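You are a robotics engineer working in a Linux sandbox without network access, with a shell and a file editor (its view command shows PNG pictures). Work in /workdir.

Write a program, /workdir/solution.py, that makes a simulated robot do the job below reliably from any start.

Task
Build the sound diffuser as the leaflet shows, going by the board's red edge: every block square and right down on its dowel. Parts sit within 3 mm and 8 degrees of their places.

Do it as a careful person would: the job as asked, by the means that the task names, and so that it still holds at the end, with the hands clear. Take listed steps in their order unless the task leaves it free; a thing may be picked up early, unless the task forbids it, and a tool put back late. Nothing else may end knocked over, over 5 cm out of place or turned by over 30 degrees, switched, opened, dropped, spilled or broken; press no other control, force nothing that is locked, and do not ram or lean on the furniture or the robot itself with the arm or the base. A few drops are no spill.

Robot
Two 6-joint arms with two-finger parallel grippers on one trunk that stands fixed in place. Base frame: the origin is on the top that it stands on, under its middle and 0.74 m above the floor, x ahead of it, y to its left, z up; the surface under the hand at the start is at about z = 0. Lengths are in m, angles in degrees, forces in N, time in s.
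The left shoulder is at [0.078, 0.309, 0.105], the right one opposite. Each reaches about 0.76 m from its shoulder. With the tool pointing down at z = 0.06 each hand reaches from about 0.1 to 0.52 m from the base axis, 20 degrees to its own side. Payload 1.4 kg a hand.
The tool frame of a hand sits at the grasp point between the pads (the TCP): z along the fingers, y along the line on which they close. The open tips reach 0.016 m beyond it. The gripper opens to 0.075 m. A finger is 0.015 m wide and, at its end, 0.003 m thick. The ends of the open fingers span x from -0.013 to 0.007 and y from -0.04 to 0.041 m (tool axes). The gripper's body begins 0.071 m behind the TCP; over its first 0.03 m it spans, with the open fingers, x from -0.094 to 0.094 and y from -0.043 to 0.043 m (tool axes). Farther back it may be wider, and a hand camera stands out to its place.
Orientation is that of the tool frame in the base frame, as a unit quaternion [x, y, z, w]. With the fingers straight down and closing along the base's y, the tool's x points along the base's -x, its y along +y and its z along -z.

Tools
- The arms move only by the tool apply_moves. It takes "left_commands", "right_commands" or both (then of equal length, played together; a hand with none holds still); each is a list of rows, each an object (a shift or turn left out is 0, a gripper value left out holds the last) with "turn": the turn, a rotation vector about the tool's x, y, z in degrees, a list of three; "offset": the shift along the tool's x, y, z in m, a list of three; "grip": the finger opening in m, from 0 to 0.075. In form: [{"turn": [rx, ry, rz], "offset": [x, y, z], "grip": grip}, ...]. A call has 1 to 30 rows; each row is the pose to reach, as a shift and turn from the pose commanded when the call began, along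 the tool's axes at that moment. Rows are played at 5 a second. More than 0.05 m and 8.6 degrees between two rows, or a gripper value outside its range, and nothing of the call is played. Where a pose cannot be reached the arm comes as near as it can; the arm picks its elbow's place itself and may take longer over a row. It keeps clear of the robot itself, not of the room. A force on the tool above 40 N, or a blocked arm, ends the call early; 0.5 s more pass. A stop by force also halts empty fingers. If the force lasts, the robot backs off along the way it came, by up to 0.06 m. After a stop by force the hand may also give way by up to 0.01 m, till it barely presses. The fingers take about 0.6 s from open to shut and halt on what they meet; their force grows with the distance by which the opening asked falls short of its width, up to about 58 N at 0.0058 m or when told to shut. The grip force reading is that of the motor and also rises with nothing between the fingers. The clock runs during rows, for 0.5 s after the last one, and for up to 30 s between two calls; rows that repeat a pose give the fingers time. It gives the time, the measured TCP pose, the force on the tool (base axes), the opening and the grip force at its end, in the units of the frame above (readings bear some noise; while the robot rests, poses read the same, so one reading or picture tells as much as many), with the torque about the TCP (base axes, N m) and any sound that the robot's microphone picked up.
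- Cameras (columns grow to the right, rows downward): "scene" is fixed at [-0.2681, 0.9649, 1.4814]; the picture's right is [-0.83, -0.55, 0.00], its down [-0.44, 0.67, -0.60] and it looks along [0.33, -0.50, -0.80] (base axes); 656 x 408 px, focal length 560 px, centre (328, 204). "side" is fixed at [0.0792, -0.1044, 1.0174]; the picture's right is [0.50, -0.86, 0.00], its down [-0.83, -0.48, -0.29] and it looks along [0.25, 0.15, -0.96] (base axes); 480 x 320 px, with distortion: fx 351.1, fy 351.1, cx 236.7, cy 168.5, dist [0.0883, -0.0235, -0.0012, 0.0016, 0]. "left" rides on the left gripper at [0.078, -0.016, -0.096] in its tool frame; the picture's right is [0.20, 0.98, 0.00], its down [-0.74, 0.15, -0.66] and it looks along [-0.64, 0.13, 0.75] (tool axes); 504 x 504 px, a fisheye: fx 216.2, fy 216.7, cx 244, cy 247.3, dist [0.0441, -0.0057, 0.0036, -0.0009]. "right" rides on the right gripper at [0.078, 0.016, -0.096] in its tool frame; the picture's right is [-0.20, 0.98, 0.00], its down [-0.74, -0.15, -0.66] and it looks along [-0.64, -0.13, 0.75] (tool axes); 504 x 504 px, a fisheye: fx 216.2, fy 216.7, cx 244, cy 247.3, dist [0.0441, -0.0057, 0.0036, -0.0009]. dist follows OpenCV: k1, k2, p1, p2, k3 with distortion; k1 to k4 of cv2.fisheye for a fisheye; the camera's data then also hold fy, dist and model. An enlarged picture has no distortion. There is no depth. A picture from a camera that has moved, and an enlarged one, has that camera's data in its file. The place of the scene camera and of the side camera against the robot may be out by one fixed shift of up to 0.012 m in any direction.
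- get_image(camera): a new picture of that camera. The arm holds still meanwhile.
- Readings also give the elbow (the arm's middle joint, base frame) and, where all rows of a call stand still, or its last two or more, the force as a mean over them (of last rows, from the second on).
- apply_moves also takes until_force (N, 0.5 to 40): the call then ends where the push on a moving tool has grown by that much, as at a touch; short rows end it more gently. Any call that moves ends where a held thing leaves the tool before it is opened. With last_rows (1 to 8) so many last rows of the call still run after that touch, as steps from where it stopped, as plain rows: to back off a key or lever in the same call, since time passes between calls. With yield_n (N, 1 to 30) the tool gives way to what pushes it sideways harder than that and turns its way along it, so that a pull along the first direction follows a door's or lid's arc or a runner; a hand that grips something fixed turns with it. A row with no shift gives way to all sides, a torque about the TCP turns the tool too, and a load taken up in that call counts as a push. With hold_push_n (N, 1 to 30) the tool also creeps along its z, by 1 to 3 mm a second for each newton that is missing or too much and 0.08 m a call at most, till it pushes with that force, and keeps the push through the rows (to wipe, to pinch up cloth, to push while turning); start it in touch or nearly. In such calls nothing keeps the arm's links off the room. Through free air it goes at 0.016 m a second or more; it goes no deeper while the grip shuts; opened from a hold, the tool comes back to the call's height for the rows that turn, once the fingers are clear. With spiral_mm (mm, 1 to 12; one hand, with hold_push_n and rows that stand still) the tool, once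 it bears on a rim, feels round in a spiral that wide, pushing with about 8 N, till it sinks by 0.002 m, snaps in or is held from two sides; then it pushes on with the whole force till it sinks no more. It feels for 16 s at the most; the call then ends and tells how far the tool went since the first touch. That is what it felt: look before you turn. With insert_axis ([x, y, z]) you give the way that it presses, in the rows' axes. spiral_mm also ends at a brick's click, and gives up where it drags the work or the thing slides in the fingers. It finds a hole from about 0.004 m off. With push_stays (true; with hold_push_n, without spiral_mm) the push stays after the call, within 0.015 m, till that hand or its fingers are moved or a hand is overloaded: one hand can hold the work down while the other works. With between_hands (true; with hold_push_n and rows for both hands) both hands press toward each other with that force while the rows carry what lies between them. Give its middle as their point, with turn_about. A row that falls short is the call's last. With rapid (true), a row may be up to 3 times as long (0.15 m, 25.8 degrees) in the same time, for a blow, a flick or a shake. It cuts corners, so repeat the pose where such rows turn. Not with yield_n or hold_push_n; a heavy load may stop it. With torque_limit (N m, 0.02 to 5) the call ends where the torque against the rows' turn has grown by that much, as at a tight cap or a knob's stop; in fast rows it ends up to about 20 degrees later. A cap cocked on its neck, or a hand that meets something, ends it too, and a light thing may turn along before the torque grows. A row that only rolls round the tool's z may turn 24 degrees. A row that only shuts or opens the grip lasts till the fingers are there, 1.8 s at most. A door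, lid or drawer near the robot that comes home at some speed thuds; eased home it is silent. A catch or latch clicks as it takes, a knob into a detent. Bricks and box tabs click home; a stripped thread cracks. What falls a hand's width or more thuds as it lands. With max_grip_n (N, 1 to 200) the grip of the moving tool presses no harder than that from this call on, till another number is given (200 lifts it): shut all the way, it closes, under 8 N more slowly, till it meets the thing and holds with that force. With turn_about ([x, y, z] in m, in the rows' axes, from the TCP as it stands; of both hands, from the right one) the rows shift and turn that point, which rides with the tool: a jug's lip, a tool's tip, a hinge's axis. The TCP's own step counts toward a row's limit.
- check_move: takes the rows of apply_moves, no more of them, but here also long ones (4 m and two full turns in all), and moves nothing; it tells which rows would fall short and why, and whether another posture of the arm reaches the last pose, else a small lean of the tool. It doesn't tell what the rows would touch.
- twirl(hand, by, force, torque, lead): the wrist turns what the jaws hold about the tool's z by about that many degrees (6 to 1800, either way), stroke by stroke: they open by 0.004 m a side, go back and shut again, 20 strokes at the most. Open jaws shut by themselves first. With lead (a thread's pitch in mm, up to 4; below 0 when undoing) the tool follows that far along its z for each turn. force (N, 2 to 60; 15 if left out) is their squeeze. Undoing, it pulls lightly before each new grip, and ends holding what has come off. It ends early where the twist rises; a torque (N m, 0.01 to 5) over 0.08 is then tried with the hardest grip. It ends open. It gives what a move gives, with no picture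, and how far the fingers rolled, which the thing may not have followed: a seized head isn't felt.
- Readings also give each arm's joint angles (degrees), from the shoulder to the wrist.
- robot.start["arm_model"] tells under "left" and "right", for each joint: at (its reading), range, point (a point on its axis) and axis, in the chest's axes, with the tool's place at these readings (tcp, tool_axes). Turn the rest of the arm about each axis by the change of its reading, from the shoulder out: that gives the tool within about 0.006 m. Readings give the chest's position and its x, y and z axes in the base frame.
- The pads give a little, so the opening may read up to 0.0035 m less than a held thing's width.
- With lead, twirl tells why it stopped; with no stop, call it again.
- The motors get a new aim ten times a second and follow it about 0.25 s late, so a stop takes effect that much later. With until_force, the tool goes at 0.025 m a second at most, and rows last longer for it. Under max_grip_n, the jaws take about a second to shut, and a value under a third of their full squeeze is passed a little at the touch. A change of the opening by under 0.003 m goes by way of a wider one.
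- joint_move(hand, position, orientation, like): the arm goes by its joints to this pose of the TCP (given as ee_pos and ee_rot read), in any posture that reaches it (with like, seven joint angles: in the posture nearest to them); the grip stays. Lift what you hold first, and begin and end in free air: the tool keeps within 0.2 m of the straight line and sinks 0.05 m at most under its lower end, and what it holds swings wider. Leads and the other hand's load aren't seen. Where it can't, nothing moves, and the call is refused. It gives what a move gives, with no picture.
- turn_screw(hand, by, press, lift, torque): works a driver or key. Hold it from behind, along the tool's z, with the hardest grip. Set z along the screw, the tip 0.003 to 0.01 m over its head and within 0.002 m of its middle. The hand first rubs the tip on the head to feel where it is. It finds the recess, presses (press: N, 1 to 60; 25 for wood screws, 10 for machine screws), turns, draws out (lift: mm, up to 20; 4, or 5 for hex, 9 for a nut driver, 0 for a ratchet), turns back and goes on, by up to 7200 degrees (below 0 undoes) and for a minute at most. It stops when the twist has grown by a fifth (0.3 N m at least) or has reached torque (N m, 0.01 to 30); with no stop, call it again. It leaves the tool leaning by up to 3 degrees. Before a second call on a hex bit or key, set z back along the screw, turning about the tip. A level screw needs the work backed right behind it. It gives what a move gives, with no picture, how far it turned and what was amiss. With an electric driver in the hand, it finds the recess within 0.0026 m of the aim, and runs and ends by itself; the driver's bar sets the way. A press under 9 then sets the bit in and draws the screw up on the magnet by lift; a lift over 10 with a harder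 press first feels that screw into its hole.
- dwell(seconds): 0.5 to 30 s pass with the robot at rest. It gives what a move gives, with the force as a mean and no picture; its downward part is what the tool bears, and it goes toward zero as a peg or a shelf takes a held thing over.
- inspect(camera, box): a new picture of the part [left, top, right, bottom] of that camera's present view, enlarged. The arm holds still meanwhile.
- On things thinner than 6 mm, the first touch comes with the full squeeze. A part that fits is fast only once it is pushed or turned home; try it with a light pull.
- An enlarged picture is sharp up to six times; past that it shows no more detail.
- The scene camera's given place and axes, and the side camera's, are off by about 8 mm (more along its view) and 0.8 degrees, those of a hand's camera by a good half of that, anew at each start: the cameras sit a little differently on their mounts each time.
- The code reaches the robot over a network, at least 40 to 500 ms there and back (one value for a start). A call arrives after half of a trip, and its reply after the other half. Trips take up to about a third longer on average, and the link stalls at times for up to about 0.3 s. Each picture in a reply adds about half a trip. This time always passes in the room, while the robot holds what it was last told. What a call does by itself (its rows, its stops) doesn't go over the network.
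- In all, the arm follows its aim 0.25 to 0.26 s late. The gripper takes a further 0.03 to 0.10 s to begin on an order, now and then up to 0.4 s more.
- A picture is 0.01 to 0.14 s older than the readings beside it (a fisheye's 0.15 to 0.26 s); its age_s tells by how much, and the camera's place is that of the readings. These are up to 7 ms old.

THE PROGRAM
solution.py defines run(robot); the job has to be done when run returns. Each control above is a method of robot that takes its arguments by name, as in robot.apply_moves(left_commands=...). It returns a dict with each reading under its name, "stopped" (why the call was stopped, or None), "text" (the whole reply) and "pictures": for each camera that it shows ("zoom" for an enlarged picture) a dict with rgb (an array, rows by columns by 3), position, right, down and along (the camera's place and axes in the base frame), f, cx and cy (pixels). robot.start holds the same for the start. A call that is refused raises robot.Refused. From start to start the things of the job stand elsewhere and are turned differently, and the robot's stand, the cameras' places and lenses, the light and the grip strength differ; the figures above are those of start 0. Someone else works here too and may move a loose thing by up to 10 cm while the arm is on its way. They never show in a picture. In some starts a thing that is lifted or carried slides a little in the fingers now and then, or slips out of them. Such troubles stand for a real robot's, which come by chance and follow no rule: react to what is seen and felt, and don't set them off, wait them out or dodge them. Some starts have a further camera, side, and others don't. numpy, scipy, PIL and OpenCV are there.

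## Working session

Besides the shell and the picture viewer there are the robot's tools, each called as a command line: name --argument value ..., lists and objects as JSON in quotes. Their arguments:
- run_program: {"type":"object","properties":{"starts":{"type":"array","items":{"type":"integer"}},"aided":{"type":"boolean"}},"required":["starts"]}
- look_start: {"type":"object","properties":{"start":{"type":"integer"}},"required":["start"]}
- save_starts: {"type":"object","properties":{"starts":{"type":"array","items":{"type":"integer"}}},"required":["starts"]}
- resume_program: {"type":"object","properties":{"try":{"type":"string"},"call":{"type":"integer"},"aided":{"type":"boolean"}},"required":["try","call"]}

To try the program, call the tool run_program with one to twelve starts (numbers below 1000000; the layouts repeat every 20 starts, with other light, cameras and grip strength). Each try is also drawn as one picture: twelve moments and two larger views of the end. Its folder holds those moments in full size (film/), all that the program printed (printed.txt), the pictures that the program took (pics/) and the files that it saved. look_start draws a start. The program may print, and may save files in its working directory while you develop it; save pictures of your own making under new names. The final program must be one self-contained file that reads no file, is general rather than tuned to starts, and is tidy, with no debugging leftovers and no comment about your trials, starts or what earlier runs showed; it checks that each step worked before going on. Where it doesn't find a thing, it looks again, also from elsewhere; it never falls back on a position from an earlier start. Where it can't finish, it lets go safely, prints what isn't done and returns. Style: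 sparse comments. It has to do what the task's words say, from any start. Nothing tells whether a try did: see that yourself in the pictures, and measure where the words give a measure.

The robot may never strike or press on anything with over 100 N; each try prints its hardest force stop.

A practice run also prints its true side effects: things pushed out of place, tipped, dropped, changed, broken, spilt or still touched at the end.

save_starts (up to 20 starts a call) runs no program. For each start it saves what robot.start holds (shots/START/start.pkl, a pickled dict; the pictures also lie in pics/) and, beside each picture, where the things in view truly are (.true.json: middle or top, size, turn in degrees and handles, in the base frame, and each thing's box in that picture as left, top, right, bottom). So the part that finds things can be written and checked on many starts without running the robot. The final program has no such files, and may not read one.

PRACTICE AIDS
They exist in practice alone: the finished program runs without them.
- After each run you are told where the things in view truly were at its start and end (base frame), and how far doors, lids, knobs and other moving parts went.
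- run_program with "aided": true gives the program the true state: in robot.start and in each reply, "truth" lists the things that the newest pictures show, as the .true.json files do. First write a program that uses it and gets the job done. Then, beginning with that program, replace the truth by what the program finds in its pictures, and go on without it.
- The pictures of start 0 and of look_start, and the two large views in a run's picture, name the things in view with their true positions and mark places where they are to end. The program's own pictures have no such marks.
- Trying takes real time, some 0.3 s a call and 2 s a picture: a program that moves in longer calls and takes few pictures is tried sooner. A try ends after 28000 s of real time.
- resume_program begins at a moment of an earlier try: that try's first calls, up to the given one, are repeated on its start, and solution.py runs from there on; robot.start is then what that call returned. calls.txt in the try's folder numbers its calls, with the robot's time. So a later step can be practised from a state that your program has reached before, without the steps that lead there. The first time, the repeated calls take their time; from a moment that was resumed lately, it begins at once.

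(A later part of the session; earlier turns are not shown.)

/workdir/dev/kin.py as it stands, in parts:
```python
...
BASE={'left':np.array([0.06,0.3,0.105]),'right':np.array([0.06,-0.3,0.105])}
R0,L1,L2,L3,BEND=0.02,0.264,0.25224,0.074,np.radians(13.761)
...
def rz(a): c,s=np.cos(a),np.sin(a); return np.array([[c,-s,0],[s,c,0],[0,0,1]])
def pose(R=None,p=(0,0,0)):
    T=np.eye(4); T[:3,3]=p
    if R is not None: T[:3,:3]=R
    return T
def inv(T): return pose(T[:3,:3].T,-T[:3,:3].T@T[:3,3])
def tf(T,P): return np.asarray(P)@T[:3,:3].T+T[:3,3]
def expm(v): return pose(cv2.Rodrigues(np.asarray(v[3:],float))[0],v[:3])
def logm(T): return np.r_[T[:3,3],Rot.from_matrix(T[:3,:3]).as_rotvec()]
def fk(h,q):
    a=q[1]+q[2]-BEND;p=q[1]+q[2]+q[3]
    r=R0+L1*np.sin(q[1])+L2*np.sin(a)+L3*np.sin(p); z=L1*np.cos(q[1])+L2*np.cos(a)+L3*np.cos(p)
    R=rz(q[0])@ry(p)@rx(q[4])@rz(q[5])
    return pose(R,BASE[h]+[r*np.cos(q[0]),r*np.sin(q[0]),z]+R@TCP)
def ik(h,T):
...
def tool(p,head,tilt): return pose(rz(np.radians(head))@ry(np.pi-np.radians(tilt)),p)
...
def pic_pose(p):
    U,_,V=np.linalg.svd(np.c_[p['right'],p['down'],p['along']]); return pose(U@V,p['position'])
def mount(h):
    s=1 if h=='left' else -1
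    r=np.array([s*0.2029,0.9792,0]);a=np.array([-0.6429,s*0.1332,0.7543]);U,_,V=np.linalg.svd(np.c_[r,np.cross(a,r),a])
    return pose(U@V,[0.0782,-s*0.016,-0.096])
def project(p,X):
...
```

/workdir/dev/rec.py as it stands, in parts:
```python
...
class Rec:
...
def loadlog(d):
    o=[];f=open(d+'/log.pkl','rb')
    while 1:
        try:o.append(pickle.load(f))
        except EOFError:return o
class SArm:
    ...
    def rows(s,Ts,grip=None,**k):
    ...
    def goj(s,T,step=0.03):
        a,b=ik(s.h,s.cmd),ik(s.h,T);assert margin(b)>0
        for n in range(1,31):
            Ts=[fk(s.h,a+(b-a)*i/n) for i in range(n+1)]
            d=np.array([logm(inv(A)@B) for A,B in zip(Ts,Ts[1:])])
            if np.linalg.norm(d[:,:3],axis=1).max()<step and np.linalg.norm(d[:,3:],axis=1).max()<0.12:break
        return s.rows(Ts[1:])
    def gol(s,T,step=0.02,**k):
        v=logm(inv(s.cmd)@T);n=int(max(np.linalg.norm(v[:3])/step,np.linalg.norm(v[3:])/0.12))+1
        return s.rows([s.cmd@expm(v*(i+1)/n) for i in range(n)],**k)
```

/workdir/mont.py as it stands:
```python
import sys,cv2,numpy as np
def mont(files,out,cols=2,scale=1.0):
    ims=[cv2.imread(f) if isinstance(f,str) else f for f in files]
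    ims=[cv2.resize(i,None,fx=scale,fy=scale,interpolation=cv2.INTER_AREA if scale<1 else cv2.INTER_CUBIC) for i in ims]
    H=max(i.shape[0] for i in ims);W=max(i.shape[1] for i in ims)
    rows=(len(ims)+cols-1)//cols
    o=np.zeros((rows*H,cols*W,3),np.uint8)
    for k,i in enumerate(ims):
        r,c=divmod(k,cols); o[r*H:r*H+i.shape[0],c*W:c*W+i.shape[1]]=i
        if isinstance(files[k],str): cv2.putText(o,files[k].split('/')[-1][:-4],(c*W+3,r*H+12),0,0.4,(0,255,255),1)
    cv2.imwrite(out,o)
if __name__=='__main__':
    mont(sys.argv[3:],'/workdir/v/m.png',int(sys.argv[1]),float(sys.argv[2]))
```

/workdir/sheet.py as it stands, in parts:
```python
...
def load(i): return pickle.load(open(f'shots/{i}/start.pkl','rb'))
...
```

View /workdir/v/m.png

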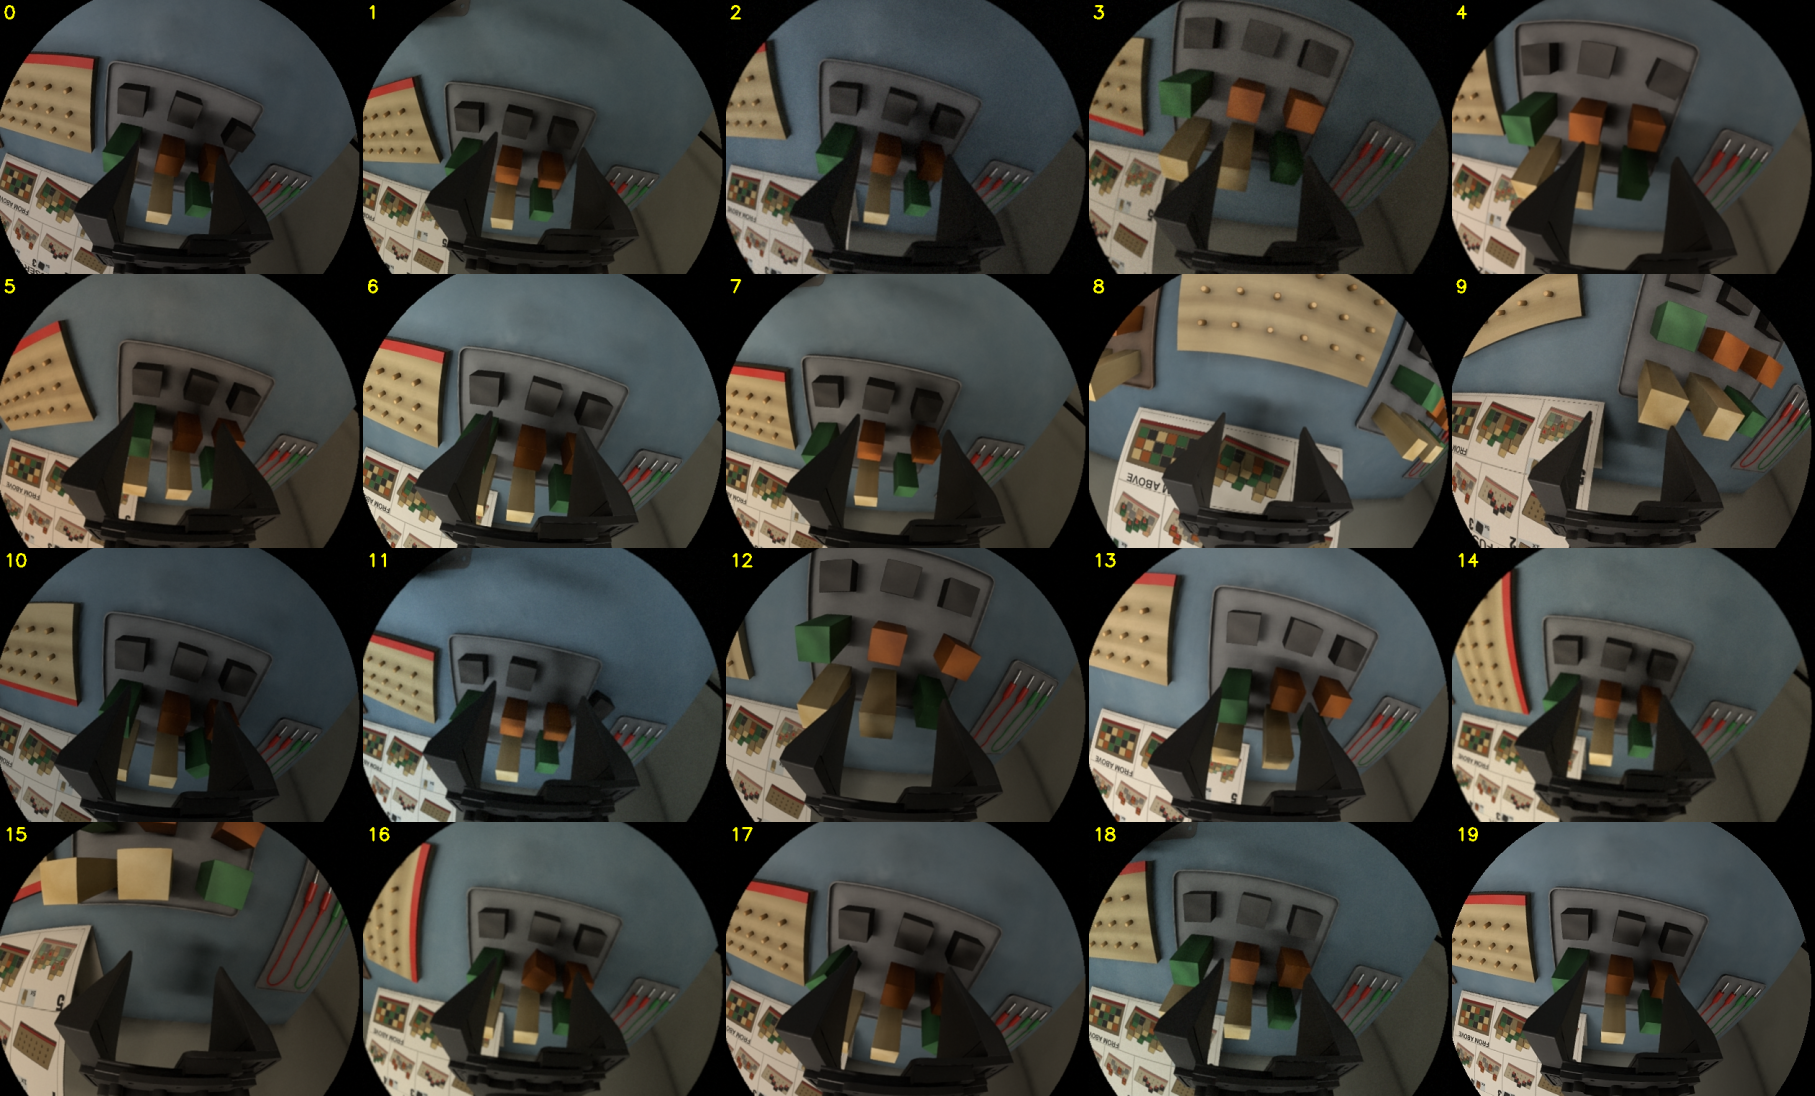

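```bash
cd /workdir/dev; cat > a2.py <<'E'
from rec import *
import json
from scipy.optimize import least_squares
np.set_printoptions(precision=2,suppress=True,linewidth=200)
p=json.load(open('../runs/002_start13/pics/002_zoom.json'));im=cv2.imread('../runs/002_start13/pics/002_zoom.png')
p['cx']-=.5;p['cy']-=.5
K=np.array([[p['f'],0,p['cx']],[0,p['f'],p['cy']],[0,0,1]])
tops=np.array([[823,106],[866,136],[910,168],[956,200],[1004,234],[1055,270],[874,76],[917,104],[961,134],[1007,165],[1056,198],[1107,232],[924,47],[966,74],[1010,103],[1057,132],[1105,163],[1155,195]],float)-[656,0]
cor=np.array([[723,134],[1040,376],[1245,211],[932,14]],float)-[656,0]
def res(x):
    T=pic_pose(p)@expm(x[:6]);B=pose(rz(np.radians(-98)),[0.243,0.178,0])
    D=np.array([[(i-2.5)*x[6],(j-1)*x[6]+x[7],0.035] for j in range(3) for i in range(6)])
    C=np.array([[-.14,-.085,x[8]],[.14,-.085,x[8]],[.14,.085,x[8]],[-.14,.085,x[8]]])
    return np.r_[(project(p,tf(inv(T)@B,np.r_[D,C]))-np.r_[tops,cor]).ravel()]
s=least_squares(res,np.r_[np.zeros(6),.04,0,.02]);print(s.x*1e3,np.abs(s.fun).max())
cv2.imwrite('../v/m.png',np.hstack([cv2.resize(im[250:400,330:450],None,fx=5,fy=5,interpolation=cv2.INTER_CUBIC),cv2.resize(im[60:210,50:190],None,fx=5,fy=5,interpolation=cv2.INTER_CUBIC)]))
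E
python3 a2.py
```

```text
[-10.28 -13.8   -5.24   3.83  16.96  -5.55  40.81   5.55  20.08] 1.2231072241586958
```

View /workdir/v/m.png

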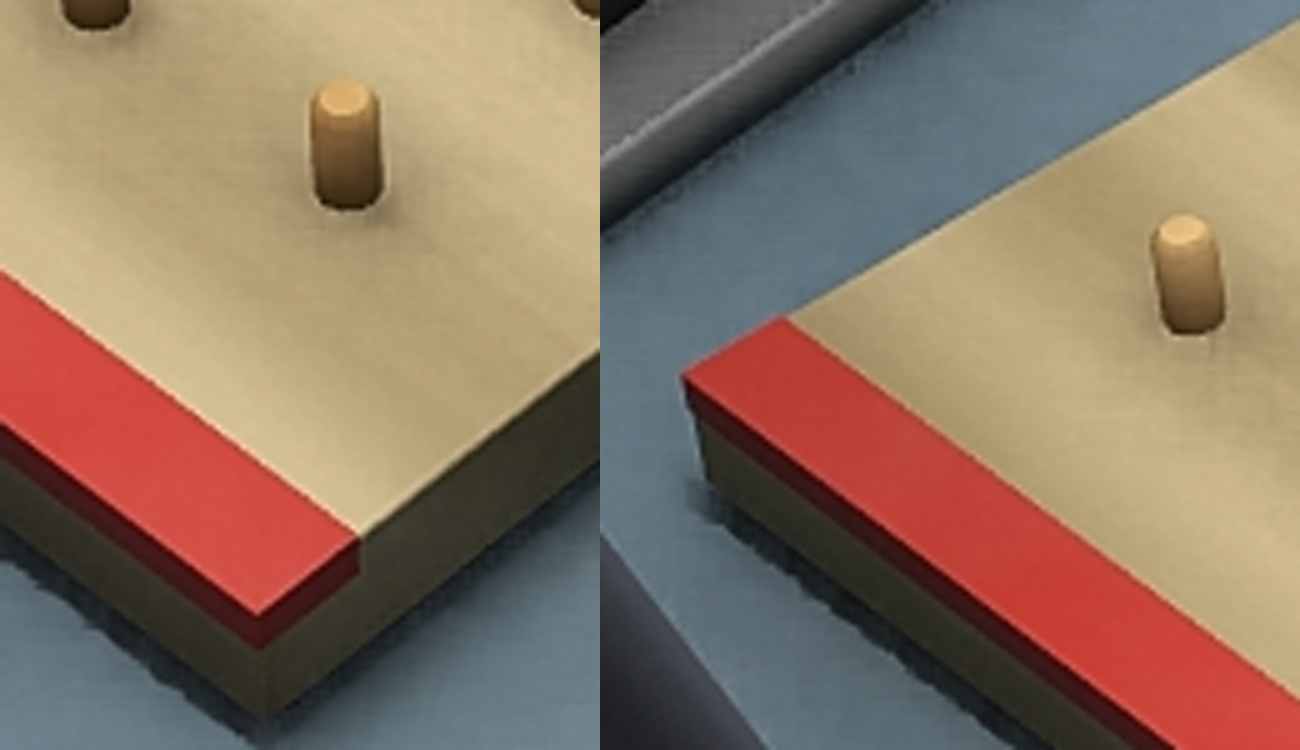

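```bash
cd /workdir/dev; cat > trk0.py <<'E'
from rec import *
from scipy.optimize import least_squares
np.set_printoptions(precision=2,suppress=True,linewidth=200)
TOP=0.019
def prep(p):
    p=dict(p);p['cx']-=.5;p['cy']-=.5;p['img']=p['rgb'].astype(np.float32);return p
def samp(img,uv): return cv2.remap(img,uv[...,0].astype(np.float32),uv[...,1].astype(np.float32),cv2.INTER_LINEAR,borderMode=cv2.BORDER_REPLICATE)
def seg(a,b,st=0.004):
    a,b=np.array(a),np.array(b);n=int(np.linalg.norm(b-a)/st);t=(np.arange(n)+.5)/n
    return a+t[:,None]*(b-a),np.tile((b-a)/np.linalg.norm(b-a),(n,1))
def board_pts(w=0.015):
    c=[[-.14,-.085,TOP],[.14,-.085,TOP],[.14,.085,TOP],[-.14,.085,TOP]]
    S=[seg(c[i],c[(i+1)%4]) for i in range(4)]+[seg([-.14,-.085+w,TOP],[.14,-.085+w,TOP])]
    return np.vstack([s[0] for s in S]),np.vstack([s[1] for s in S]),np.concatenate([np.full(len(s[0]),i) for i,s in enumerate(S)])
def measure(p,img,X,D,rng):
    uv=project(p,X);t=project(p,X+D*1e-4)-uv;t/=np.linalg.norm(t,axis=1,keepdims=True);n=t[:,::-1]*[1,-1]
    s=np.arange(-rng-1.5,rng+1.6,.5)
    pr=sum(samp(img,uv[:,None]+n[:,None]*s[None,:,None]+k*t[:,None]) for k in(-1,0,1))/3
    g=np.linalg.norm(pr[:,4:]+pr[:,3:-1]-pr[:,1:-3]-pr[:,:-4],axis=2)/2
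    k=g[:,1:-1].argmax(1)+1;i=np.arange(len(k));a,b,c=g[i,k-1],g[i,k],g[i,k+1]
    off=s[2:-2][k]+.5*np.clip((a-c)/(2*(a-2*b+c)-1e-6),-1,1)
    H,W=img.shape[:2]
    ok=(uv[:,0]>4)&(uv[:,0]<W-5)&(uv[:,1]>4)&(uv[:,1]<H-5)&(b>=a)&(b>=c)&(X[:,2]>0.01)
    if p.get('model')=='fisheye': ok&=np.hypot(uv[:,0]-p['cx'],uv[:,1]-p['cy'])<248-rng
    return uv+n*off[:,None],n,b,ok
def fit_board(p,M,w=0.015,sched=(30,15,6,3,2)):
    P,D,E=board_pts(w);im=p['img'];sm=cv2.GaussianBlur(im,(0,0),1)+5
    warm=np.clip((np.log(sm[...,0]/sm[...,2])-0.15)/0.25,0,1)*np.clip((sm[...,0]-60)/40,0,1);red=np.clip((np.log(sm[...,0]/sm[...,1])-0.35)/0.3,0,1)
    cl=np.dstack([warm,red,0*red])*100
    for rng in sched:
        m,n,g,ok=measure(p,cl if rng>3 else im,tf(M,P),D@M[:3,:3].T,rng);ok&=g>10
        f=lambda x:np.r_[((project(p,tf(expm(x)@M,P[ok]))-m[ok])*n[ok]).sum(1),x[:3]*(1000 if rng>6 else 30)]
        s=least_squares(f,np.zeros(6),loss='cauchy',f_scale=rng/6);M=expm(s.x)@M
    return M,s.fun[:-3],E[ok]
E
cat > a3.py <<'E'
from trk0 import *
import sys
d=sys.argv[1];log=loadlog(d);t=log[0][2]['truth'][0]
B=pose(rz(np.radians(t['yaw'])),t['centre'][:2]+[0]);out=[];ims=[]
for i,(k,a,r) in enumerate(log):
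    if k=='apply_moves':last=r
    if k in('get_image','inspect') and a['camera'] in BASE:
        h=a['camera'];p=prep(list(r['pictures'].values())[0]);C=pic_pose(p)
        M,e,E=fit_board(p,inv(C)@B)
        q=ik(h,C@inv(mount(h)));Ct=B@inv(M);v=logm(inv(C)@Ct)
        out.append((h,k,q,M,np.median(abs(e)),(abs(e)<.5).sum(),np.bincount(E[abs(e)<.5],minlength=5)))
        if len(out)<14:print(h,k,v[:3]*1e3,np.degrees(v[3:]),'%.2f'%out[-1][4],out[-1][5],len(e),np.array([np.median(e[E==j]) for j in range(5) if (E==j).any()]))
pickle.dump((B,out),open(d+'/fits.pkl','wb'))
E
python3 a3.py ../runs/003_start13
cat > a4.py <<'E'
from trk0 import *
import sys
B,out=pickle.load(open(sys.argv[1]+'/fits.pkl','rb'))
def grav(q):
    a=q[1]+q[2]-BEND;p=q[1]+q[2]+q[3]
    t3=0.9*0.13*np.sin(p);t2=t3+2.0*L2*np.sin(a);t1=t2+3.6*L1*np.sin(q[1]);return np.array([0,t1,t2,t3,0,0])
for h in BASE:
    O=[o for o in out if o[0]==h and o[1]=='get_image' and o[4]<.2 and (o[6]>8).sum()>=4]
    print(h,len(O))
    for name,use in (('mount',[6,7,8,9,10,11]),('off+mount',range(12)),('+board',range(15)),('+sag',range(18)),('+basetilt',range(21)),('+gain',range(27))):
        use=list(use)
        def res(y):
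            x=np.zeros(27);x[use]=y;R=[]
            for o in O:
                q=o[2]+x[:6]+grav(o[2])*np.r_[0,x[15:18],0,0]*0.1+x[21:27]*(o[2]-[0,0,1.5,1,0,0])
                C=fk(h,q)@mount(h)@expm(x[6:12]);Bx=B@expm([x[12],x[13],x[18],x[19],x[20],x[14]])
                v=logm(inv(Bx)@C@o[3]);R.append(np.r_[v[:3]*1e3,np.degrees(v[3:])*3])
            return np.r_[np.ravel(R),y*10]
        s=least_squares(res,np.zeros(len(use)),loss='soft_l1');R=s.fun[:6*len(O)].reshape(-1,6)/[1,1,1,3,3,3]
        x=np.zeros(27);x[use]=s.x
        print(' ',name,'rms',R.std(0),'\n      off',np.degrees(x[:6]),'mount',x[6:9]*1e3,np.degrees(x[9:12]),'board',x[12:15]*1e3,'sag',x[15:18]*1e2,'bt',x[18:21]*1e3,'gain',x[21:]*100)
        if name=='+sag':Rk=R
    print(Rk[[0,1,2,3,4,5,6,7,8,9,10,11]].T)
    if h=='left':print(Rk[-27:].T)
E
python3 a4.py ../runs/003_start13
```

```text
left get_image [ 1.11 -6.9   2.46] [-0.31 -0.53  0.38] 0.09 231 232 [ 0.25 -0.08  0.04 -0.08 -0.07]
left get_image [-0.1  -6.43  3.83] [-0.33 -0.08  0.37] 0.08 286 291 [ 0.07 -0.01 -0.02 -0.03 -0.1 ]
left get_image [ 0.52 -6.53  3.7 ] [-0.13 -0.21  0.32] 0.09 293 294 [ 0.08 -0.03  0.06 -0.11 -0.07]
left get_image [-1.35 -8.24  3.86] [-0.26  0.02  0.89] 0.06 233 233 [ 0.09  0.   -0.   -0.01 -0.08]
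left inspect [-1.71 -6.76  5.14] [0.2  0.04 0.88] 0.08 286 286 [ 0.13 -0.07  0.02 -0.03 -0.14]
left get_image [  5.39 -21.71  27.27] [-0.99 -0.35  0.34] 0.07 164 182 [-0.54  0.03 -0.02  0.01]
left get_image [-31.51 -16.38  21.8 ] [-0.61  5.45  2.91] 0.08 131 186 [-0.08 -0.26  0.01 -0.01  0.01]
left get_image [ 12.2  -14.6   28.86] [-0.69 -0.44  0.08] 0.04 149 165 [ 0.6  -0.01  0.02 -0.02]
left get_image [-14.56   9.    32.96] [5.73 0.62 2.59] 0.05 134 171 [-0.29  0.01 -0.75  0.01]
left inspect [ 0.26 -8.19  2.27] [-0.16 -0.36  0.63] 0.08 283 286 [ 0.11 -0.01  0.01 -0.02 -0.13]
left get_image [-1.53 -8.47  5.13] [-0.31  0.18  0.92] 0.06 221 222 [ 0.11 -0.02  0.   -0.02 -0.08]
left get_image [-1.18 -6.38  3.06] [-0.29 -0.06  0.68] 0.07 291 294 [ 0.08  0.05 -0.04  0.01 -0.05]
left get_image [-0.3  -8.55  3.63] [-0.32 -0.17  0.73] 0.08 292 294 [ 0.09 -0.02 -0.   -0.04 -0.07]
left 18
  mount rms [0.44 0.42 0.69 0.08 0.25 0.14] 
      off [0. 0. 0. 0. 0. 0.] mount [-0.49 -6.99  3.62] [-0.25 -0.09  0.6 ] board [0. 0. 0.] sag [0. 0. 0.] bt [0. 0. 0.] gain [0. 0. 0. 0. 0. 0.]
  off+mount rms [0.41 0.39 0.72 0.08 0.24 0.14] 
      off [-0.11 -0.12  0.17 -0.14 -0.02  0.2 ] mount [-0.83 -6.46  3.52] [-0.17  0.12  0.38] board [0. 0. 0.] sag [0. 0. 0.] bt [0. 0. 0.] gain [0. 0. 0. 0. 0. 0.]
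  +board rms [0.34 0.38 0.75 0.08 0.24 0.14] 
      off [-0.04 -0.19  0.29 -0.18 -0.02  0.21] mount [-0.73 -6.34  3.12] [-0.18  0.1   0.38] board [-0.55 -0.35  0.65] sag [0. 0. 0.] bt [0. 0. 0.] gain [0. 0. 0. 0. 0. 0.]
  +sag rms [0.32 0.37 0.71 0.1  0.23 0.14] 
      off [-0.05 -0.31  0.34 -0.22 -0.06  0.2 ] mount [-0.66 -6.13  3.08] [-0.16  0.09  0.35] board [-0.72 -0.42  0.85] sag [5.52 0.99 1.13] bt [0. 0. 0.] gain [0. 0. 0. 0. 0. 0.]
  +basetilt rms [0.28 0.24 0.32 0.13 0.07 0.12] 
      off [ 0.07  0.27  0.07 -0.09  0.18  0.24] mount [ 0.37 -2.31  2.33] [ 0.22 -0.12  0.21] board [-0.12 -1.24 -1.05] sag [ 1.58  0.67 -0.43] bt [  2.13 -15.73  -2.88] gain [0. 0. 0. 0. 0. 0.]
  +gain rms [0.3  0.24 0.28 0.11 0.06 0.09] 
      off [ 0.02  0.48 -0.4   0.36  0.23  0.22] mount [ 0.31 -3.47  3.46] [ 0.13 -0.1   0.2 ] board [ 0.15 -1.28 -0.23] sag [0.33 0.65 0.1 ] bt [  2.02 -16.87  -3.08] gain [-0.15  0.19  0.21 -0.27 -0.96 -0.26]
[[-0.31  0.11  0.15  0.4   0.17 -0.06  0.18  0.23  0.06 -0.25  0.13 -0.22]
 [-0.07 -0.7  -0.1   0.01 -0.83  0.18  0.07  0.35  0.23  0.05  0.15  0.5 ]
 [-0.52 -0.84  0.02  0.51  1.12 -1.15  0.95  0.33 -0.14  0.83  0.07 -0.17]
 [-0.24  0.02 -0.02 -0.16 -0.3  -0.11 -0.09 -0.11 -0.24  0.08 -0.06 -0.01]
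 [ 0.35  0.2   0.24 -0.31 -0.32  0.05 -0.14 -0.16 -0.35 -0.36 -0.26 -0.03]
 [ 0.24 -0.14 -0.07  0.04 -0.04 -0.04  0.12 -0.   -0.04 -0.35  0.05  0.14]]
[[-0.31  0.11  0.15  0.4   0.17 -0.06  0.18  0.23  0.06 -0.25  0.13 -0.22 -0.81 -0.29 -0.57  0.41  0.17  0.28]
 [-0.07 -0.7  -0.1   0.01 -0.83  0.18  0.07  0.35  0.23  0.05  0.15  0.5   0.24 -0.29  0.25 -0.4  -0.41  0.54]
 [-0.52 -0.84  0.02  0.51  1.12 -1.15  0.95  0.33 -0.14  0.83  0.07 -0.17 -0.89 -1.31  0.22 -0.1   0.95  0.14]
 [-0.24  0.02 -0.02 -0.16 -0.3  -0.11 -0.09 -0.11 -0.24  0.08 -0.06 -0.01 -0.12  0.   -0.07 -0.06 -0.24 -0.07]
 [ 0.35  0.2   0.24 -0.31 -0.32  0.05 -0.14 -0.16 -0.35 -0.36 -0.26 -0.03  0.39  0.05 -0.11 -0.03 -0.25 -0.18]
 [ 0.24 -0.14 -0.07  0.04 -0.04 -0.04  0.12 -0.   -0.04 -0.35  0.05  0.14  0.17 -0.16  0.02 -0.14  0.07  0.05]]
right 9
  mount rms [2.22 8.94 2.06 1.98 0.53 0.1 ] 
      off [0. 0. 0. 0. 0. 0.] mount [-7.3  -1.7  -7.08] [ 3.29 -0.05 -1.28] board [0. 0. 0.] sag [0. 0. 0.] bt [0. 0. 0.] gain [0. 0. 0. 0. 0. 0.]
  off+mount rms [1.7  1.21 1.34 0.09 0.21 0.2 ] 
      off [-0.11  1.96  0.16  1.23  1.97 -0.82] mount [-2.86  3.44 -9.42] [-0.43  0.52 -0.6 ] board [0. 0. 0.] sag [0. 0. 0.] bt [0. 0. 0.] gain [0. 0. 0. 0. 0. 0.]
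  +board rms [0.53 0.83 1.3  0.09 0.28 0.2 ] 
      off [ 0.35  0.82  0.72  1.83  1.69 -0.41] mount [  0.34  -0.58 -10.1 ] [-0.47 -0.15 -0.68] board [ 5.29 -7.22 -9.14] sag [0. 0. 0.] bt [0. 0. 0.] gain [0. 0. 0. 0. 0. 0.]
  +sag rms [0.46 0.85 1.25 0.08 0.27 0.2 ] 
      off [ 0.38  0.28  1.07  1.65  1.73 -0.38] mount [  0.12  -0.26 -10.28] [-0.45 -0.15 -0.64] board [ 6.09 -7.29 -9.53] sag [7.84 0.87 0.62] bt [0. 0. 0.] gain [0. 0. 0. 0. 0. 0.]
  +basetilt rms [0.26 0.51 0.3  0.09 0.09 0.09] 
      off [ 0.14  0.87  0.35  2.13  0.87 -0.36] mount [ -1.8    1.82 -11.15] [-0.32  0.16 -0.32] board [  4.27 -10.82  -7.39] sag [0.32 0.1  0.14] bt [  5.18 -23.51   6.62] gain [0. 0. 0. 0. 0. 0.]
  +gain rms [0.21 0.51 0.31 0.09 0.08 0.09] 
      off [ 0.08  0.89  0.27  2.4   0.86 -0.38] mount [ -1.77   1.26 -10.58] [-0.37  0.18 -0.32] board [  4.85 -11.44  -6.45] sag [-0.04 -0.13 -0.07] bt [  4.51 -23.92   5.16] gain [ 0.15 -0.19 -0.36 -0.45 -0.28  0.06]Traceback (most recent call last):
  File "/workdir/dev/a4.py", line 23, in <module>
    print(Rk[[0,1,2,3,4,5,6,7,8,9,10,11]].T)
          ~~^^^^^^^^^^^^^^^^^^^^^^^^^^^^^
IndexError: index 9 is out of bounds for axis 0 with size 9
```

```bash
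cd /workdir; cat > solution.py <<'E'
import sys; sys.path.insert(0,'/workdir/dev')
from rec import *
def zoom(robot,cam,P,mag):
    p=robot.start['pictures'][cam];u,v=project(p,tf(inv(pic_pose(p)),P));H,W=p['rgb'].shape[:2]
    return robot.inspect(camera=cam,box=[int(u-W/mag/2),int(v-H/mag/2),int(u+W/mag/2),int(v+H/mag/2)])
def run(robot):
    robot=Rec(robot); B=np.array(robot.start['truth'][0]['centre'])
    L=SArm(robot,'left');R=SArm(robot,'right')
    for a in (L,R):
        p=a.cmd[:3,3]; a.gol(tool([p[0],p[1],0.165],0,12)); a.goj(tool([p[0],p[1],0.22],np.degrees(np.arctan2(p[1]-BASE[a.h][1],p[0]-0.06)),28))
    for cam in('scene','side'):
        for d in ([0,0.08,0],[0,-0.08,0]): zoom(robot,cam,B+d,4.5)
    L.goj(tool([0.25,0.17,0.08],-80,0))
    for g in (0.075,0.056,0.038,0.019,0.0):
        r=L.rows([L.cmd]*2,grip=g);print(r['left_gripper_width']);robot.get_image(camera='left');robot.inspect(camera='left',box=[130,150,370,390])
        if g in(0.075,0): zoom(robot,'scene',L.cmd[:3,3]+[0,0,0.045],2.6)
    L.rows([L.cmd],grip=0.07)
    L.gol(tool([0.25,0.17,0.14],-80,10))
    L.goj(tool([0.238,0.422,0.15],3,25))
    L.gol(tool([0.238,0.422,0.07],3,25));robot.get_image(camera='left')
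    L.gol(tool([0.238,0.422,0.029],3,25));robot.get_image(camera='left')
    r=L.rows([L.cmd],grip=0.0);print(r['left_gripper_width'],r['left_finger_force']);robot.get_image(camera='left')
    L.gol(tool([0.238,0.422,0.16],3,25));robot.get_image(camera='left')
    L.goj(tool([0.25,0.15,0.2],-40,40))
    L.goj(tool([0.17,-0.05,0.33],-95,130));robot.get_image(camera='left')
    zoom(robot,'scene',L.cmd[:3,3],5);zoom(robot,'side',L.cmd[:3,3]+[0,.03,0],4)
E
```

```text
(no output)
```

run_program --starts '[13]' --aided true

```text
start 13: the program crashed; ended at 36 s after 38 calls; force stops 0; side effects: df block16 is still touched; picture: runs/004_start13/film.png
truly, at the start (base frame, m): diffuser board middle [0.243, 0.178, 0.018], turned -98.0 degrees; short diffuser block middle [0.237, 0.567, 0.019], turned -90.0 degrees; short diffuser block middle [0.242, -0.05, 0.019], turned -93.0 degrees; short diffuser block middle [0.234, 0.495, 0.019], turned -94.0 degrees; short diffuser block middle [0.242, -0.125, 0.019], turned -94.0 degrees; short diffuser block middle [0.238, 0.422, 0.019], turned -87.0 degrees; medium diffuser block middle [0.239, -0.198, 0.032], turned -92.0 degrees; medium diffuser block middle [0.307, 0.567, 0.032], turned -90.0 degrees; medium diffuser block middle [0.318, -0.052, 0.032], turned -95.0 degrees; medium diffuser block middle [0.31, 0.494, 0.032], turned -92.0 degrees; long diffuser block middle [0.316, -0.127, 0.044], turned -96.0 degrees; long diffuser block middle [0.323, 0.425, 0.044], turned -86.0 degrees; long diffuser block middle [0.32, -0.189, 0.044], turned 120.0 degrees; long diffuser block middle [0.381, 0.567, 0.044], turned -93.0 degrees; tall diffuser block middle [0.389, -0.056, 0.057], turned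 -89.0 degrees; tall diffuser block middle [0.381, 0.496, 0.057], turned -88.0 degrees
truly, at the end (base frame, m): diffuser board middle [0.243, 0.178, 0.018], turned -98.0 degrees; short diffuser block middle [0.237, 0.567, 0.019], turned -90.0 degrees; short diffuser block middle [0.242, -0.05, 0.019], turned -93.0 degrees; short diffuser block middle [0.234, 0.495, 0.019], turned -94.0 degrees; short diffuser block middle [0.242, -0.125, 0.019], turned -94.0 degrees; short diffuser block middle [0.25, 0.151, 0.189], turned -130.0 degrees; medium diffuser block middle [0.239, -0.198, 0.032], turned -92.0 degrees; medium diffuser block middle [0.307, 0.567, 0.032], turned -90.0 degrees; medium diffuser block middle [0.318, -0.052, 0.032], turned -95.0 degrees; medium diffuser block middle [0.31, 0.494, 0.032], turned -92.0 degrees; long diffuser block middle [0.316, -0.127, 0.044], turned -96.0 degrees; long diffuser block middle [0.323, 0.425, 0.044], turned -86.0 degrees; long diffuser block middle [0.32, -0.189, 0.044], turned 120.0 degrees; long diffuser block middle [0.381, 0.567, 0.044], turned -93.0 degrees; tall diffuser block middle [0.389, -0.056, 0.057], turned -89.0 degrees; tall diffuser block middle [0.381, 0.496, 0.057], turned -88.0 degrees
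0.0749
0.0562
0.0382
0.0191
0.0
0.0371 59.4
Traceback (most recent call last):
  File "solution.py", line 25, in run
    L.goj(tool([0.17,-0.05,0.33],-95,130));robot.get_image(camera='left')
    ~~~~~^^^^^^^^^^^^^^^^^^^^^^^^^^^^^^^^^
  File "/workdir/dev/rec.py", line 27, in goj
    a,b=ik(s.h,s.cmd),ik(s.h,T);assert margin(b)>0
                                       ^^^^^^^^^^^
AssertionError
```

```bash
cd /workdir; ls runs/004_start13/pics/*.png | xargs -n1 basename | tr '\n' ' '
```

```text
000_left.png 000_right.png 000_scene.png 000_side.png 006_zoom.png 007_zoom.png 008_zoom.png 009_zoom.png 013_left.png 014_zoom.png 015_zoom.png 017_left.png 018_zoom.png 020_left.png 021_zoom.png 024_left.png 025_zoom.png 027_left.png 028_zoom.png 029_zoom.png 036_left.png 038_left.png 040_left.png 043_left.png 
```

```bash
cd /workdir; P=runs/004_start13/pics; python3 mont.py 3 0.85 $P/014_zoom.png $P/021_zoom.png $P/028_zoom.png $P/015_zoom.png $P/029_zoom.png $P/008_zoom.png $P/036_left.png $P/038_left.png $P/043_left.png
cd dev; python3 -c "
from kin import *
for p in ([0.17,-0.05,0.33],[0.17,-0.15,0.33],[0.15,-0.15,0.4]):
  for t in (110,130): print(p,t,np.degrees(ik('left',tool(p,-95,t))).round())"
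```

```text
[0.17, -0.05, 0.33] 110 [-55. -25. 143. -53.  37. -16.]
[0.17, -0.05, 0.33] 130 [ -58.   -7.  151. -101.   28.  -26.]
[0.17, -0.15, 0.33] 110 [-66.  -5. 127. -55.  27. -11.]
[0.17, -0.15, 0.33] 130 [-67.  11. 132. -96.  21. -19.]
[0.15, -0.15, 0.4] 110 [-69.  -9. 115. -38.  24.  -9.]
[0.15, -0.15, 0.4] 130 [-71.   1. 124. -78.  18. -16.]
```

View /workdir/v/m.png

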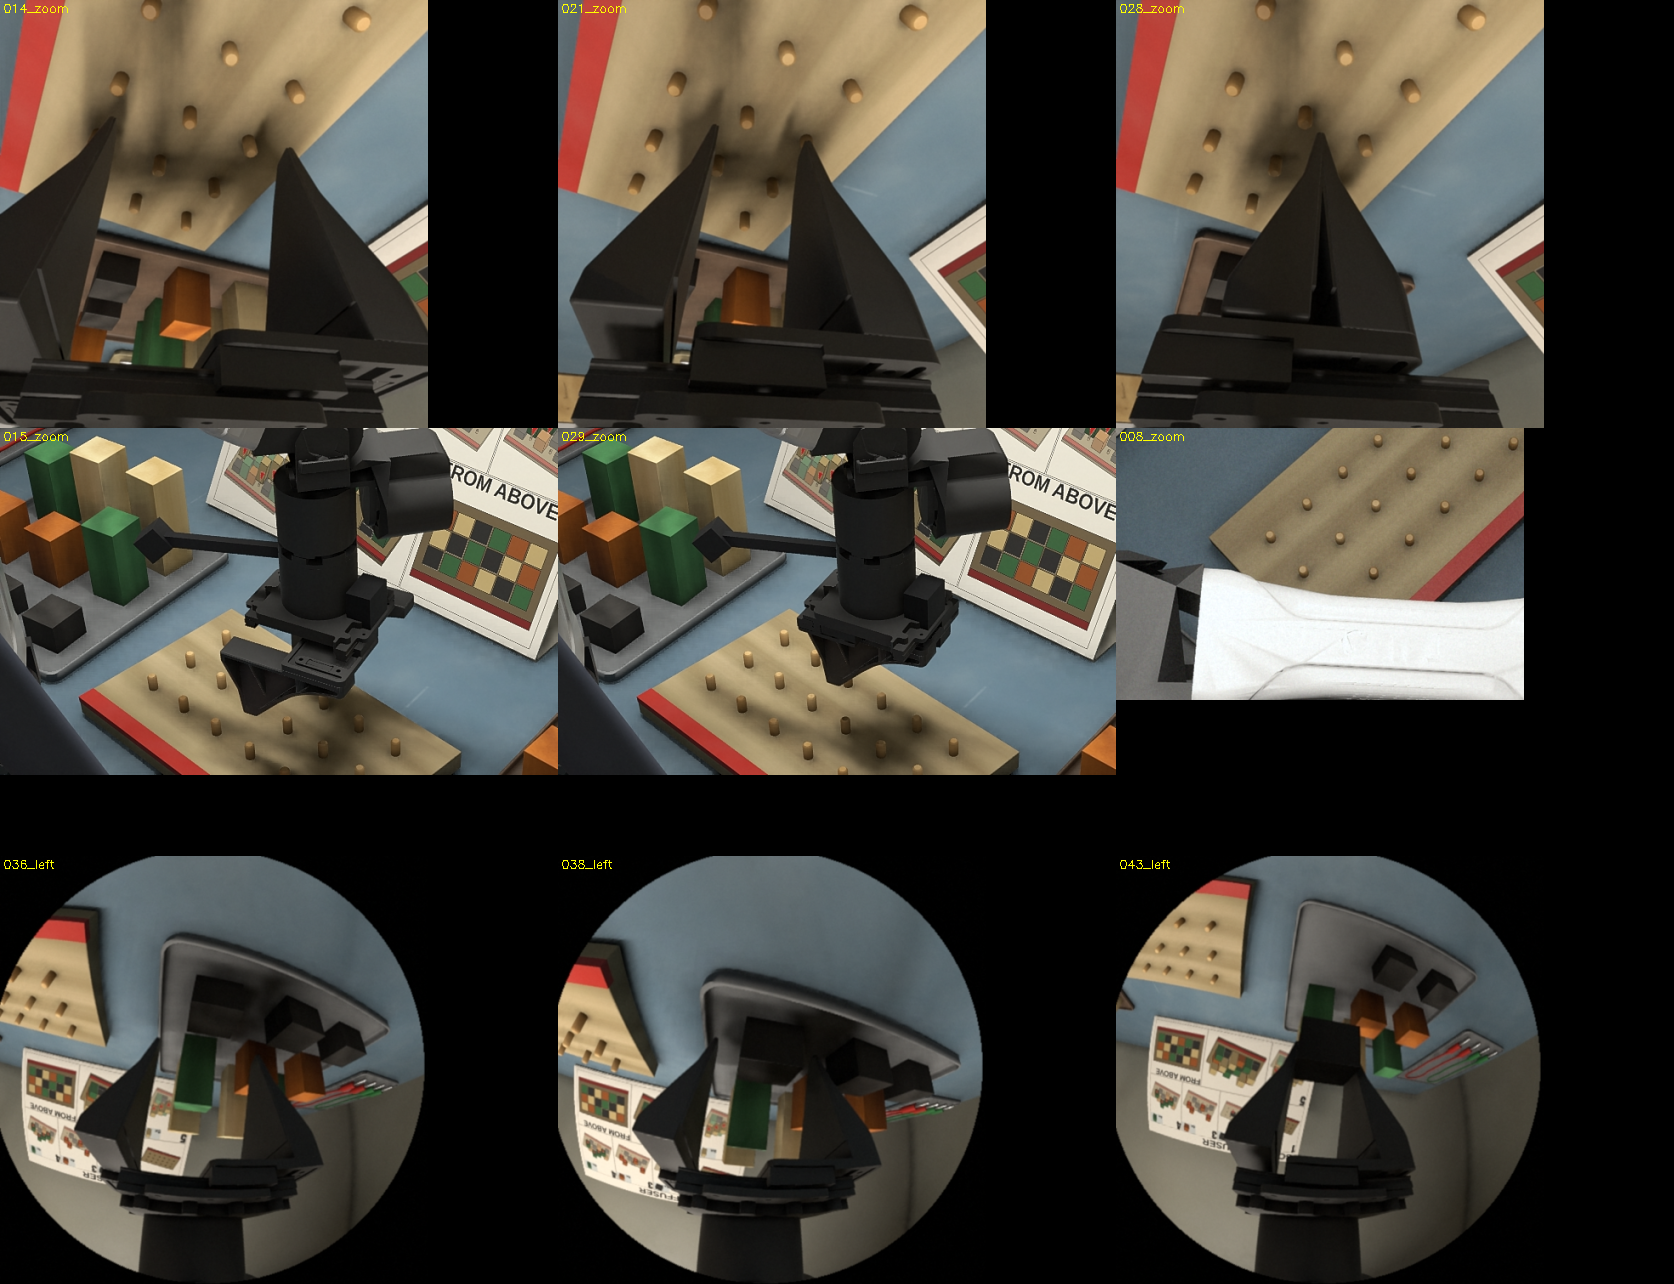

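```bash
cd /workdir/dev; cat > a5.py <<'E'
from trk0 import *
log=loadlog('../runs/004_start13');t=log[0][2]['truth'][0]
B=pose(rz(np.radians(t['yaw'])),t['centre'][:2]+[0])
import json
Z=[prep(r['pictures']['zoom']) for k,a,r in log if k=='inspect']
p=json.load(open('../runs/002_start13/pics/002_zoom.json'));p['rgb']=cv2.imread('../runs/002_start13/pics/002_zoom.png')[...,::-1];p=prep(p)
M0,_,_=fit_board(p,inv(pic_pose(p)@expm(np.array([-10.28,-13.8,-5.24,3.83,16.96,-5.55])*1e-3))@B,sched=(10,6,3,2))
M1,_,_=fit_board(Z[3],inv(pic_pose(Z[3]))@B,sched=(40,30,10,6,3,2))
def model(g,M):
    P,D,E=board_pts(g[0]);c=inv(M)[:3,3];Ps=[P];Ds=[D]
    for i in range(6):
        for j in range(3):
            o=np.array([(i-2.5)*g[1]+g[5],(j-1)*g[2]+g[3],0]);v=(o-c)*[1,1,0];v/=np.linalg.norm(v);n=np.cross(v,[0,0,1])
            for s in(-1,1):
                for z in np.arange(TOP+.002,TOP+.0101,.002):Ps.append([o+s*g[4]*n+[0,0,z]]);Ds.append([[0,0,1]])
            Ps.append([o-g[4]*v+[0,0,TOP]]);Ds.append([n])
    return np.vstack(Ps),np.vstack(Ds)
x=np.r_[np.zeros(12),.015,.041,.041,.006,.004,0]
V=[(p,0),(Z[0],0),(Z[1],0),(Z[2],1),(Z[3],1)];Ms=[M0,M1]
for rng in(5,4,3,2,2):
    ms=[]
    for q,c in V:
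        M=Ms[c]@expm(x[6*c:6*c+6]);P,D=model(x[12:],M);m,n,g,ok=measure(q,q['img'],tf(M,P),D@M[:3,:3].T,rng);ms.append((m,n,ok&(g>15)))
    def f(x):
        R=[]
        for (q,c),(m,n,ok) in zip(V,ms):
            M=Ms[c]@expm(x[6*c:6*c+6]);P,D=model(x[12:],M);R.append(((project(q,tf(M,P))-m)*n).sum(1)[ok])
        return np.concatenate(R)
    s=least_squares(f,x,loss='cauchy',f_scale=rng/6,x_scale=1e-3);x=s.x;print(x[12:]*1e3,np.median(abs(s.fun)),len(s.fun))
# fingers
Mn=mount('left')
pts={'tipL':[(112,117),(714-558,124),(1319-1116,132)],'tipR':[(289,148),(806-558,140),(1321-1116,133)],
 'baseL_out':[None,(571-558,300),(1222-1116,312)],'kneeL':[None,(584-558,268),(1233-1116,283)],'bendL':[(80,156),(687-558,166),(1299-1116,180)],
 'kneeR':[None,(915-558,292),(1405-1116,290)],'baseR_out':[None,(927-558,338),(1418-1116,335)],'bendR':[(318,192),(830-558,183),(1337-1116,176)],'innerR':[(267,330),(783-558,322),None],'innerR2':[(277,170),(797-558,163),None],'innerL':[(66,360),(666-558,287),None]}
ZZ=[z for z in Z if z['rgb'].shape[0]==504][::2];W=[.0749,.0382,0]
for k,o in pts.items():
    sg=-1 if 'L' in k else 1
    f=lambda X:np.concatenate([project(z,tf(inv(Mn),X+[0,sg*w/2,0]))-np.array(u)/.85 for z,w,u in zip(ZZ,W,o) if u])
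    s=least_squares(f,np.zeros(3));print(k,s.x*1e3,abs(s.fun).max())
E
python3 a5.py; cd ..; cat > solution.py <<'E'
import sys; sys.path.insert(0,'/workdir/dev')
from rec import *
S=pickle.load(open('/workdir/shots/13/start.pkl','rb'))
def zoom(robot,cam,P,mag):
    p=S['pictures'][cam];u,v=project(p,tf(inv(pic_pose(p)),P));H,W=p['rgb'].shape[:2];print(u,v)
    return robot.inspect(camera=cam,box=[int(u-W/mag/2),int(v-H/mag/2),int(u+W/mag/2),int(v+H/mag/2)])
def run(robot):
    robot=Rec(robot)
    L=SArm(robot,'left');R=SArm(robot,'right')
    L.goj(tool([0.15,-0.05,0.36],-95,115))
    zoom(robot,'scene',L.cmd[:3,3]+[0,0.04,0],1.8)
    L.goj(tool([0.12,-0.12,0.42],-125,135))
    zoom(robot,'scene',L.cmd[:3,3],5)
E
```

```text
[15.17 41.09 41.08  6.32  3.94 -0.37] 0.08115980518453 1696
[15.18 41.08 41.08  6.31  3.94 -0.37] 0.07523442189009959 1696
[15.18 41.09 41.09  6.32  3.94 -0.4 ] 0.0737373007475175 1692
[15.18 41.09 41.09  6.34  3.95 -0.42] 0.06963272742049165 1643
[15.18 41.09 41.09  6.34  3.95 -0.42] 0.06962199773516932 1640
tipL [ 7.83 -0.52  7.95] 1.1832171741321247
tipR [7.93 0.44 7.42] 0.6657508916367192
baseL_out [  8.93 -22.56 -67.55] 2.3379107435324045
kneeL [ 13.36 -21.26 -62.83] 3.4840697023389
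bendL [  2.66  -7.03 -14.52] 5.754286928402763
kneeR [ 10.01  21.51 -58.5 ] 3.0390021108600536
baseR_out [  1.57  26.75 -66.19] 1.5449029881809224
bendR [  8.08   6.08 -17.89] 1.2039871790960888
innerR [-47.18   1.15 -46.03] 2.6116005492673366
innerR2 [-5.17  0.09  7.23] 0.5342749286621427
innerL [-96.75 -12.3  -31.95] 44.98078349355518
```

resume_program --try "runs/004_start13" --call 38 --aided false

```text
start 13: the program crashed; ended at 39 s after 2 calls; force stops 0; side effects: df block16 is still touched; picture: runs/005_start13/film.png
truly, at the start (base frame, m): diffuser board middle [0.243, 0.178, 0.018], turned -98.0 degrees; short diffuser block middle [0.237, 0.567, 0.019], turned -90.0 degrees; short diffuser block middle [0.242, -0.05, 0.019], turned -93.0 degrees; short diffuser block middle [0.234, 0.495, 0.019], turned -94.0 degrees; short diffuser block middle [0.242, -0.125, 0.019], turned -94.0 degrees; short diffuser block middle [0.238, 0.422, 0.019], turned -87.0 degrees; medium diffuser block middle [0.239, -0.198, 0.032], turned -92.0 degrees; medium diffuser block middle [0.307, 0.567, 0.032], turned -90.0 degrees; medium diffuser block middle [0.318, -0.052, 0.032], turned -95.0 degrees; medium diffuser block middle [0.31, 0.494, 0.032], turned -92.0 degrees; long diffuser block middle [0.316, -0.127, 0.044], turned -96.0 degrees; long diffuser block middle [0.323, 0.425, 0.044], turned -86.0 degrees; long diffuser block middle [0.32, -0.189, 0.044], turned 120.0 degrees; long diffuser block middle [0.381, 0.567, 0.044], turned -93.0 degrees; tall diffuser block middle [0.389, -0.056, 0.057], turned -89.0 degrees; tall diffuser block middle [0.381, 0.496, 0.057], turned -88.0 degrees
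truly, at the end (base frame, m): diffuser board middle [0.243, 0.178, 0.018], turned -98.0 degrees; short diffuser block middle [0.237, 0.567, 0.019], turned -90.0 degrees; short diffuser block middle [0.242, -0.05, 0.019], turned -93.0 degrees; short diffuser block middle [0.234, 0.495, 0.019], turned -94.0 degrees; short diffuser block middle [0.242, -0.125, 0.019], turned -94.0 degrees; short diffuser block middle [0.148, -0.061, 0.354], turned 176.0 degrees; medium diffuser block middle [0.239, -0.198, 0.032], turned -92.0 degrees; medium diffuser block middle [0.307, 0.567, 0.032], turned -90.0 degrees; medium diffuser block middle [0.318, -0.052, 0.032], turned -95.0 degrees; medium diffuser block middle [0.31, 0.494, 0.032], turned -92.0 degrees; long diffuser block middle [0.316, -0.127, 0.044], turned -96.0 degrees; long diffuser block middle [0.323, 0.425, 0.044], turned -86.0 degrees; long diffuser block middle [0.32, -0.189, 0.044], turned 120.0 degrees; long diffuser block middle [0.381, 0.567, 0.044], turned -93.0 degrees; tall diffuser block middle [0.389, -0.056, 0.057], turned -89.0 degrees; tall diffuser block middle [0.381, 0.496, 0.057], turned -88.0 degrees
320.2389862907431 134.17475224733562
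Traceback (most recent call last):
  File "solution.py", line 12, in run
    L.goj(tool([0.12,-0.12,0.42],-125,135))
    ~~~~~^^^^^^^^^^^^^^^^^^^^^^^^^^^^^^^^^^
  File "/workdir/dev/rec.py", line 27, in goj
    a,b=ik(s.h,s.cmd),ik(s.h,T);assert margin(b)>0
                                       ^^^^^^^^^^^
AssertionError
```

```bash
cd /workdir; cat > solution.py <<'E'
import sys; sys.path.insert(0,'/workdir/dev')
from rec import *
A=tool([0.3,0.02,0.33],-70,80);Bq=tool([0.36,-0.12,0.33],75,75)
print(np.degrees(ik('left',A)),np.degrees(ik('right',Bq)))
def run(robot):
    robot=Rec(robot)
    L=SArm(robot,'left');R=SArm(robot,'right')
    L.goj(A);R.goj(Bq)
    p=robot.get_image(camera='right')['pictures']['right']
    u,v=project(p,tf(inv(pic_pose(p)),tf(A,[0,0,0.015])))
    robot.inspect(camera='right',box=[int(u-40),int(v-40),int(u+40),int(v+40)])
E
python3 solution.py
```

```text
[-35.53721054 -23.48875244 111.00533599  14.55489874  33.86748838
   6.79640333] [  7.8078358  -11.19768291  93.16567242  42.68536679 -62.92358239
 -31.61107313]
```

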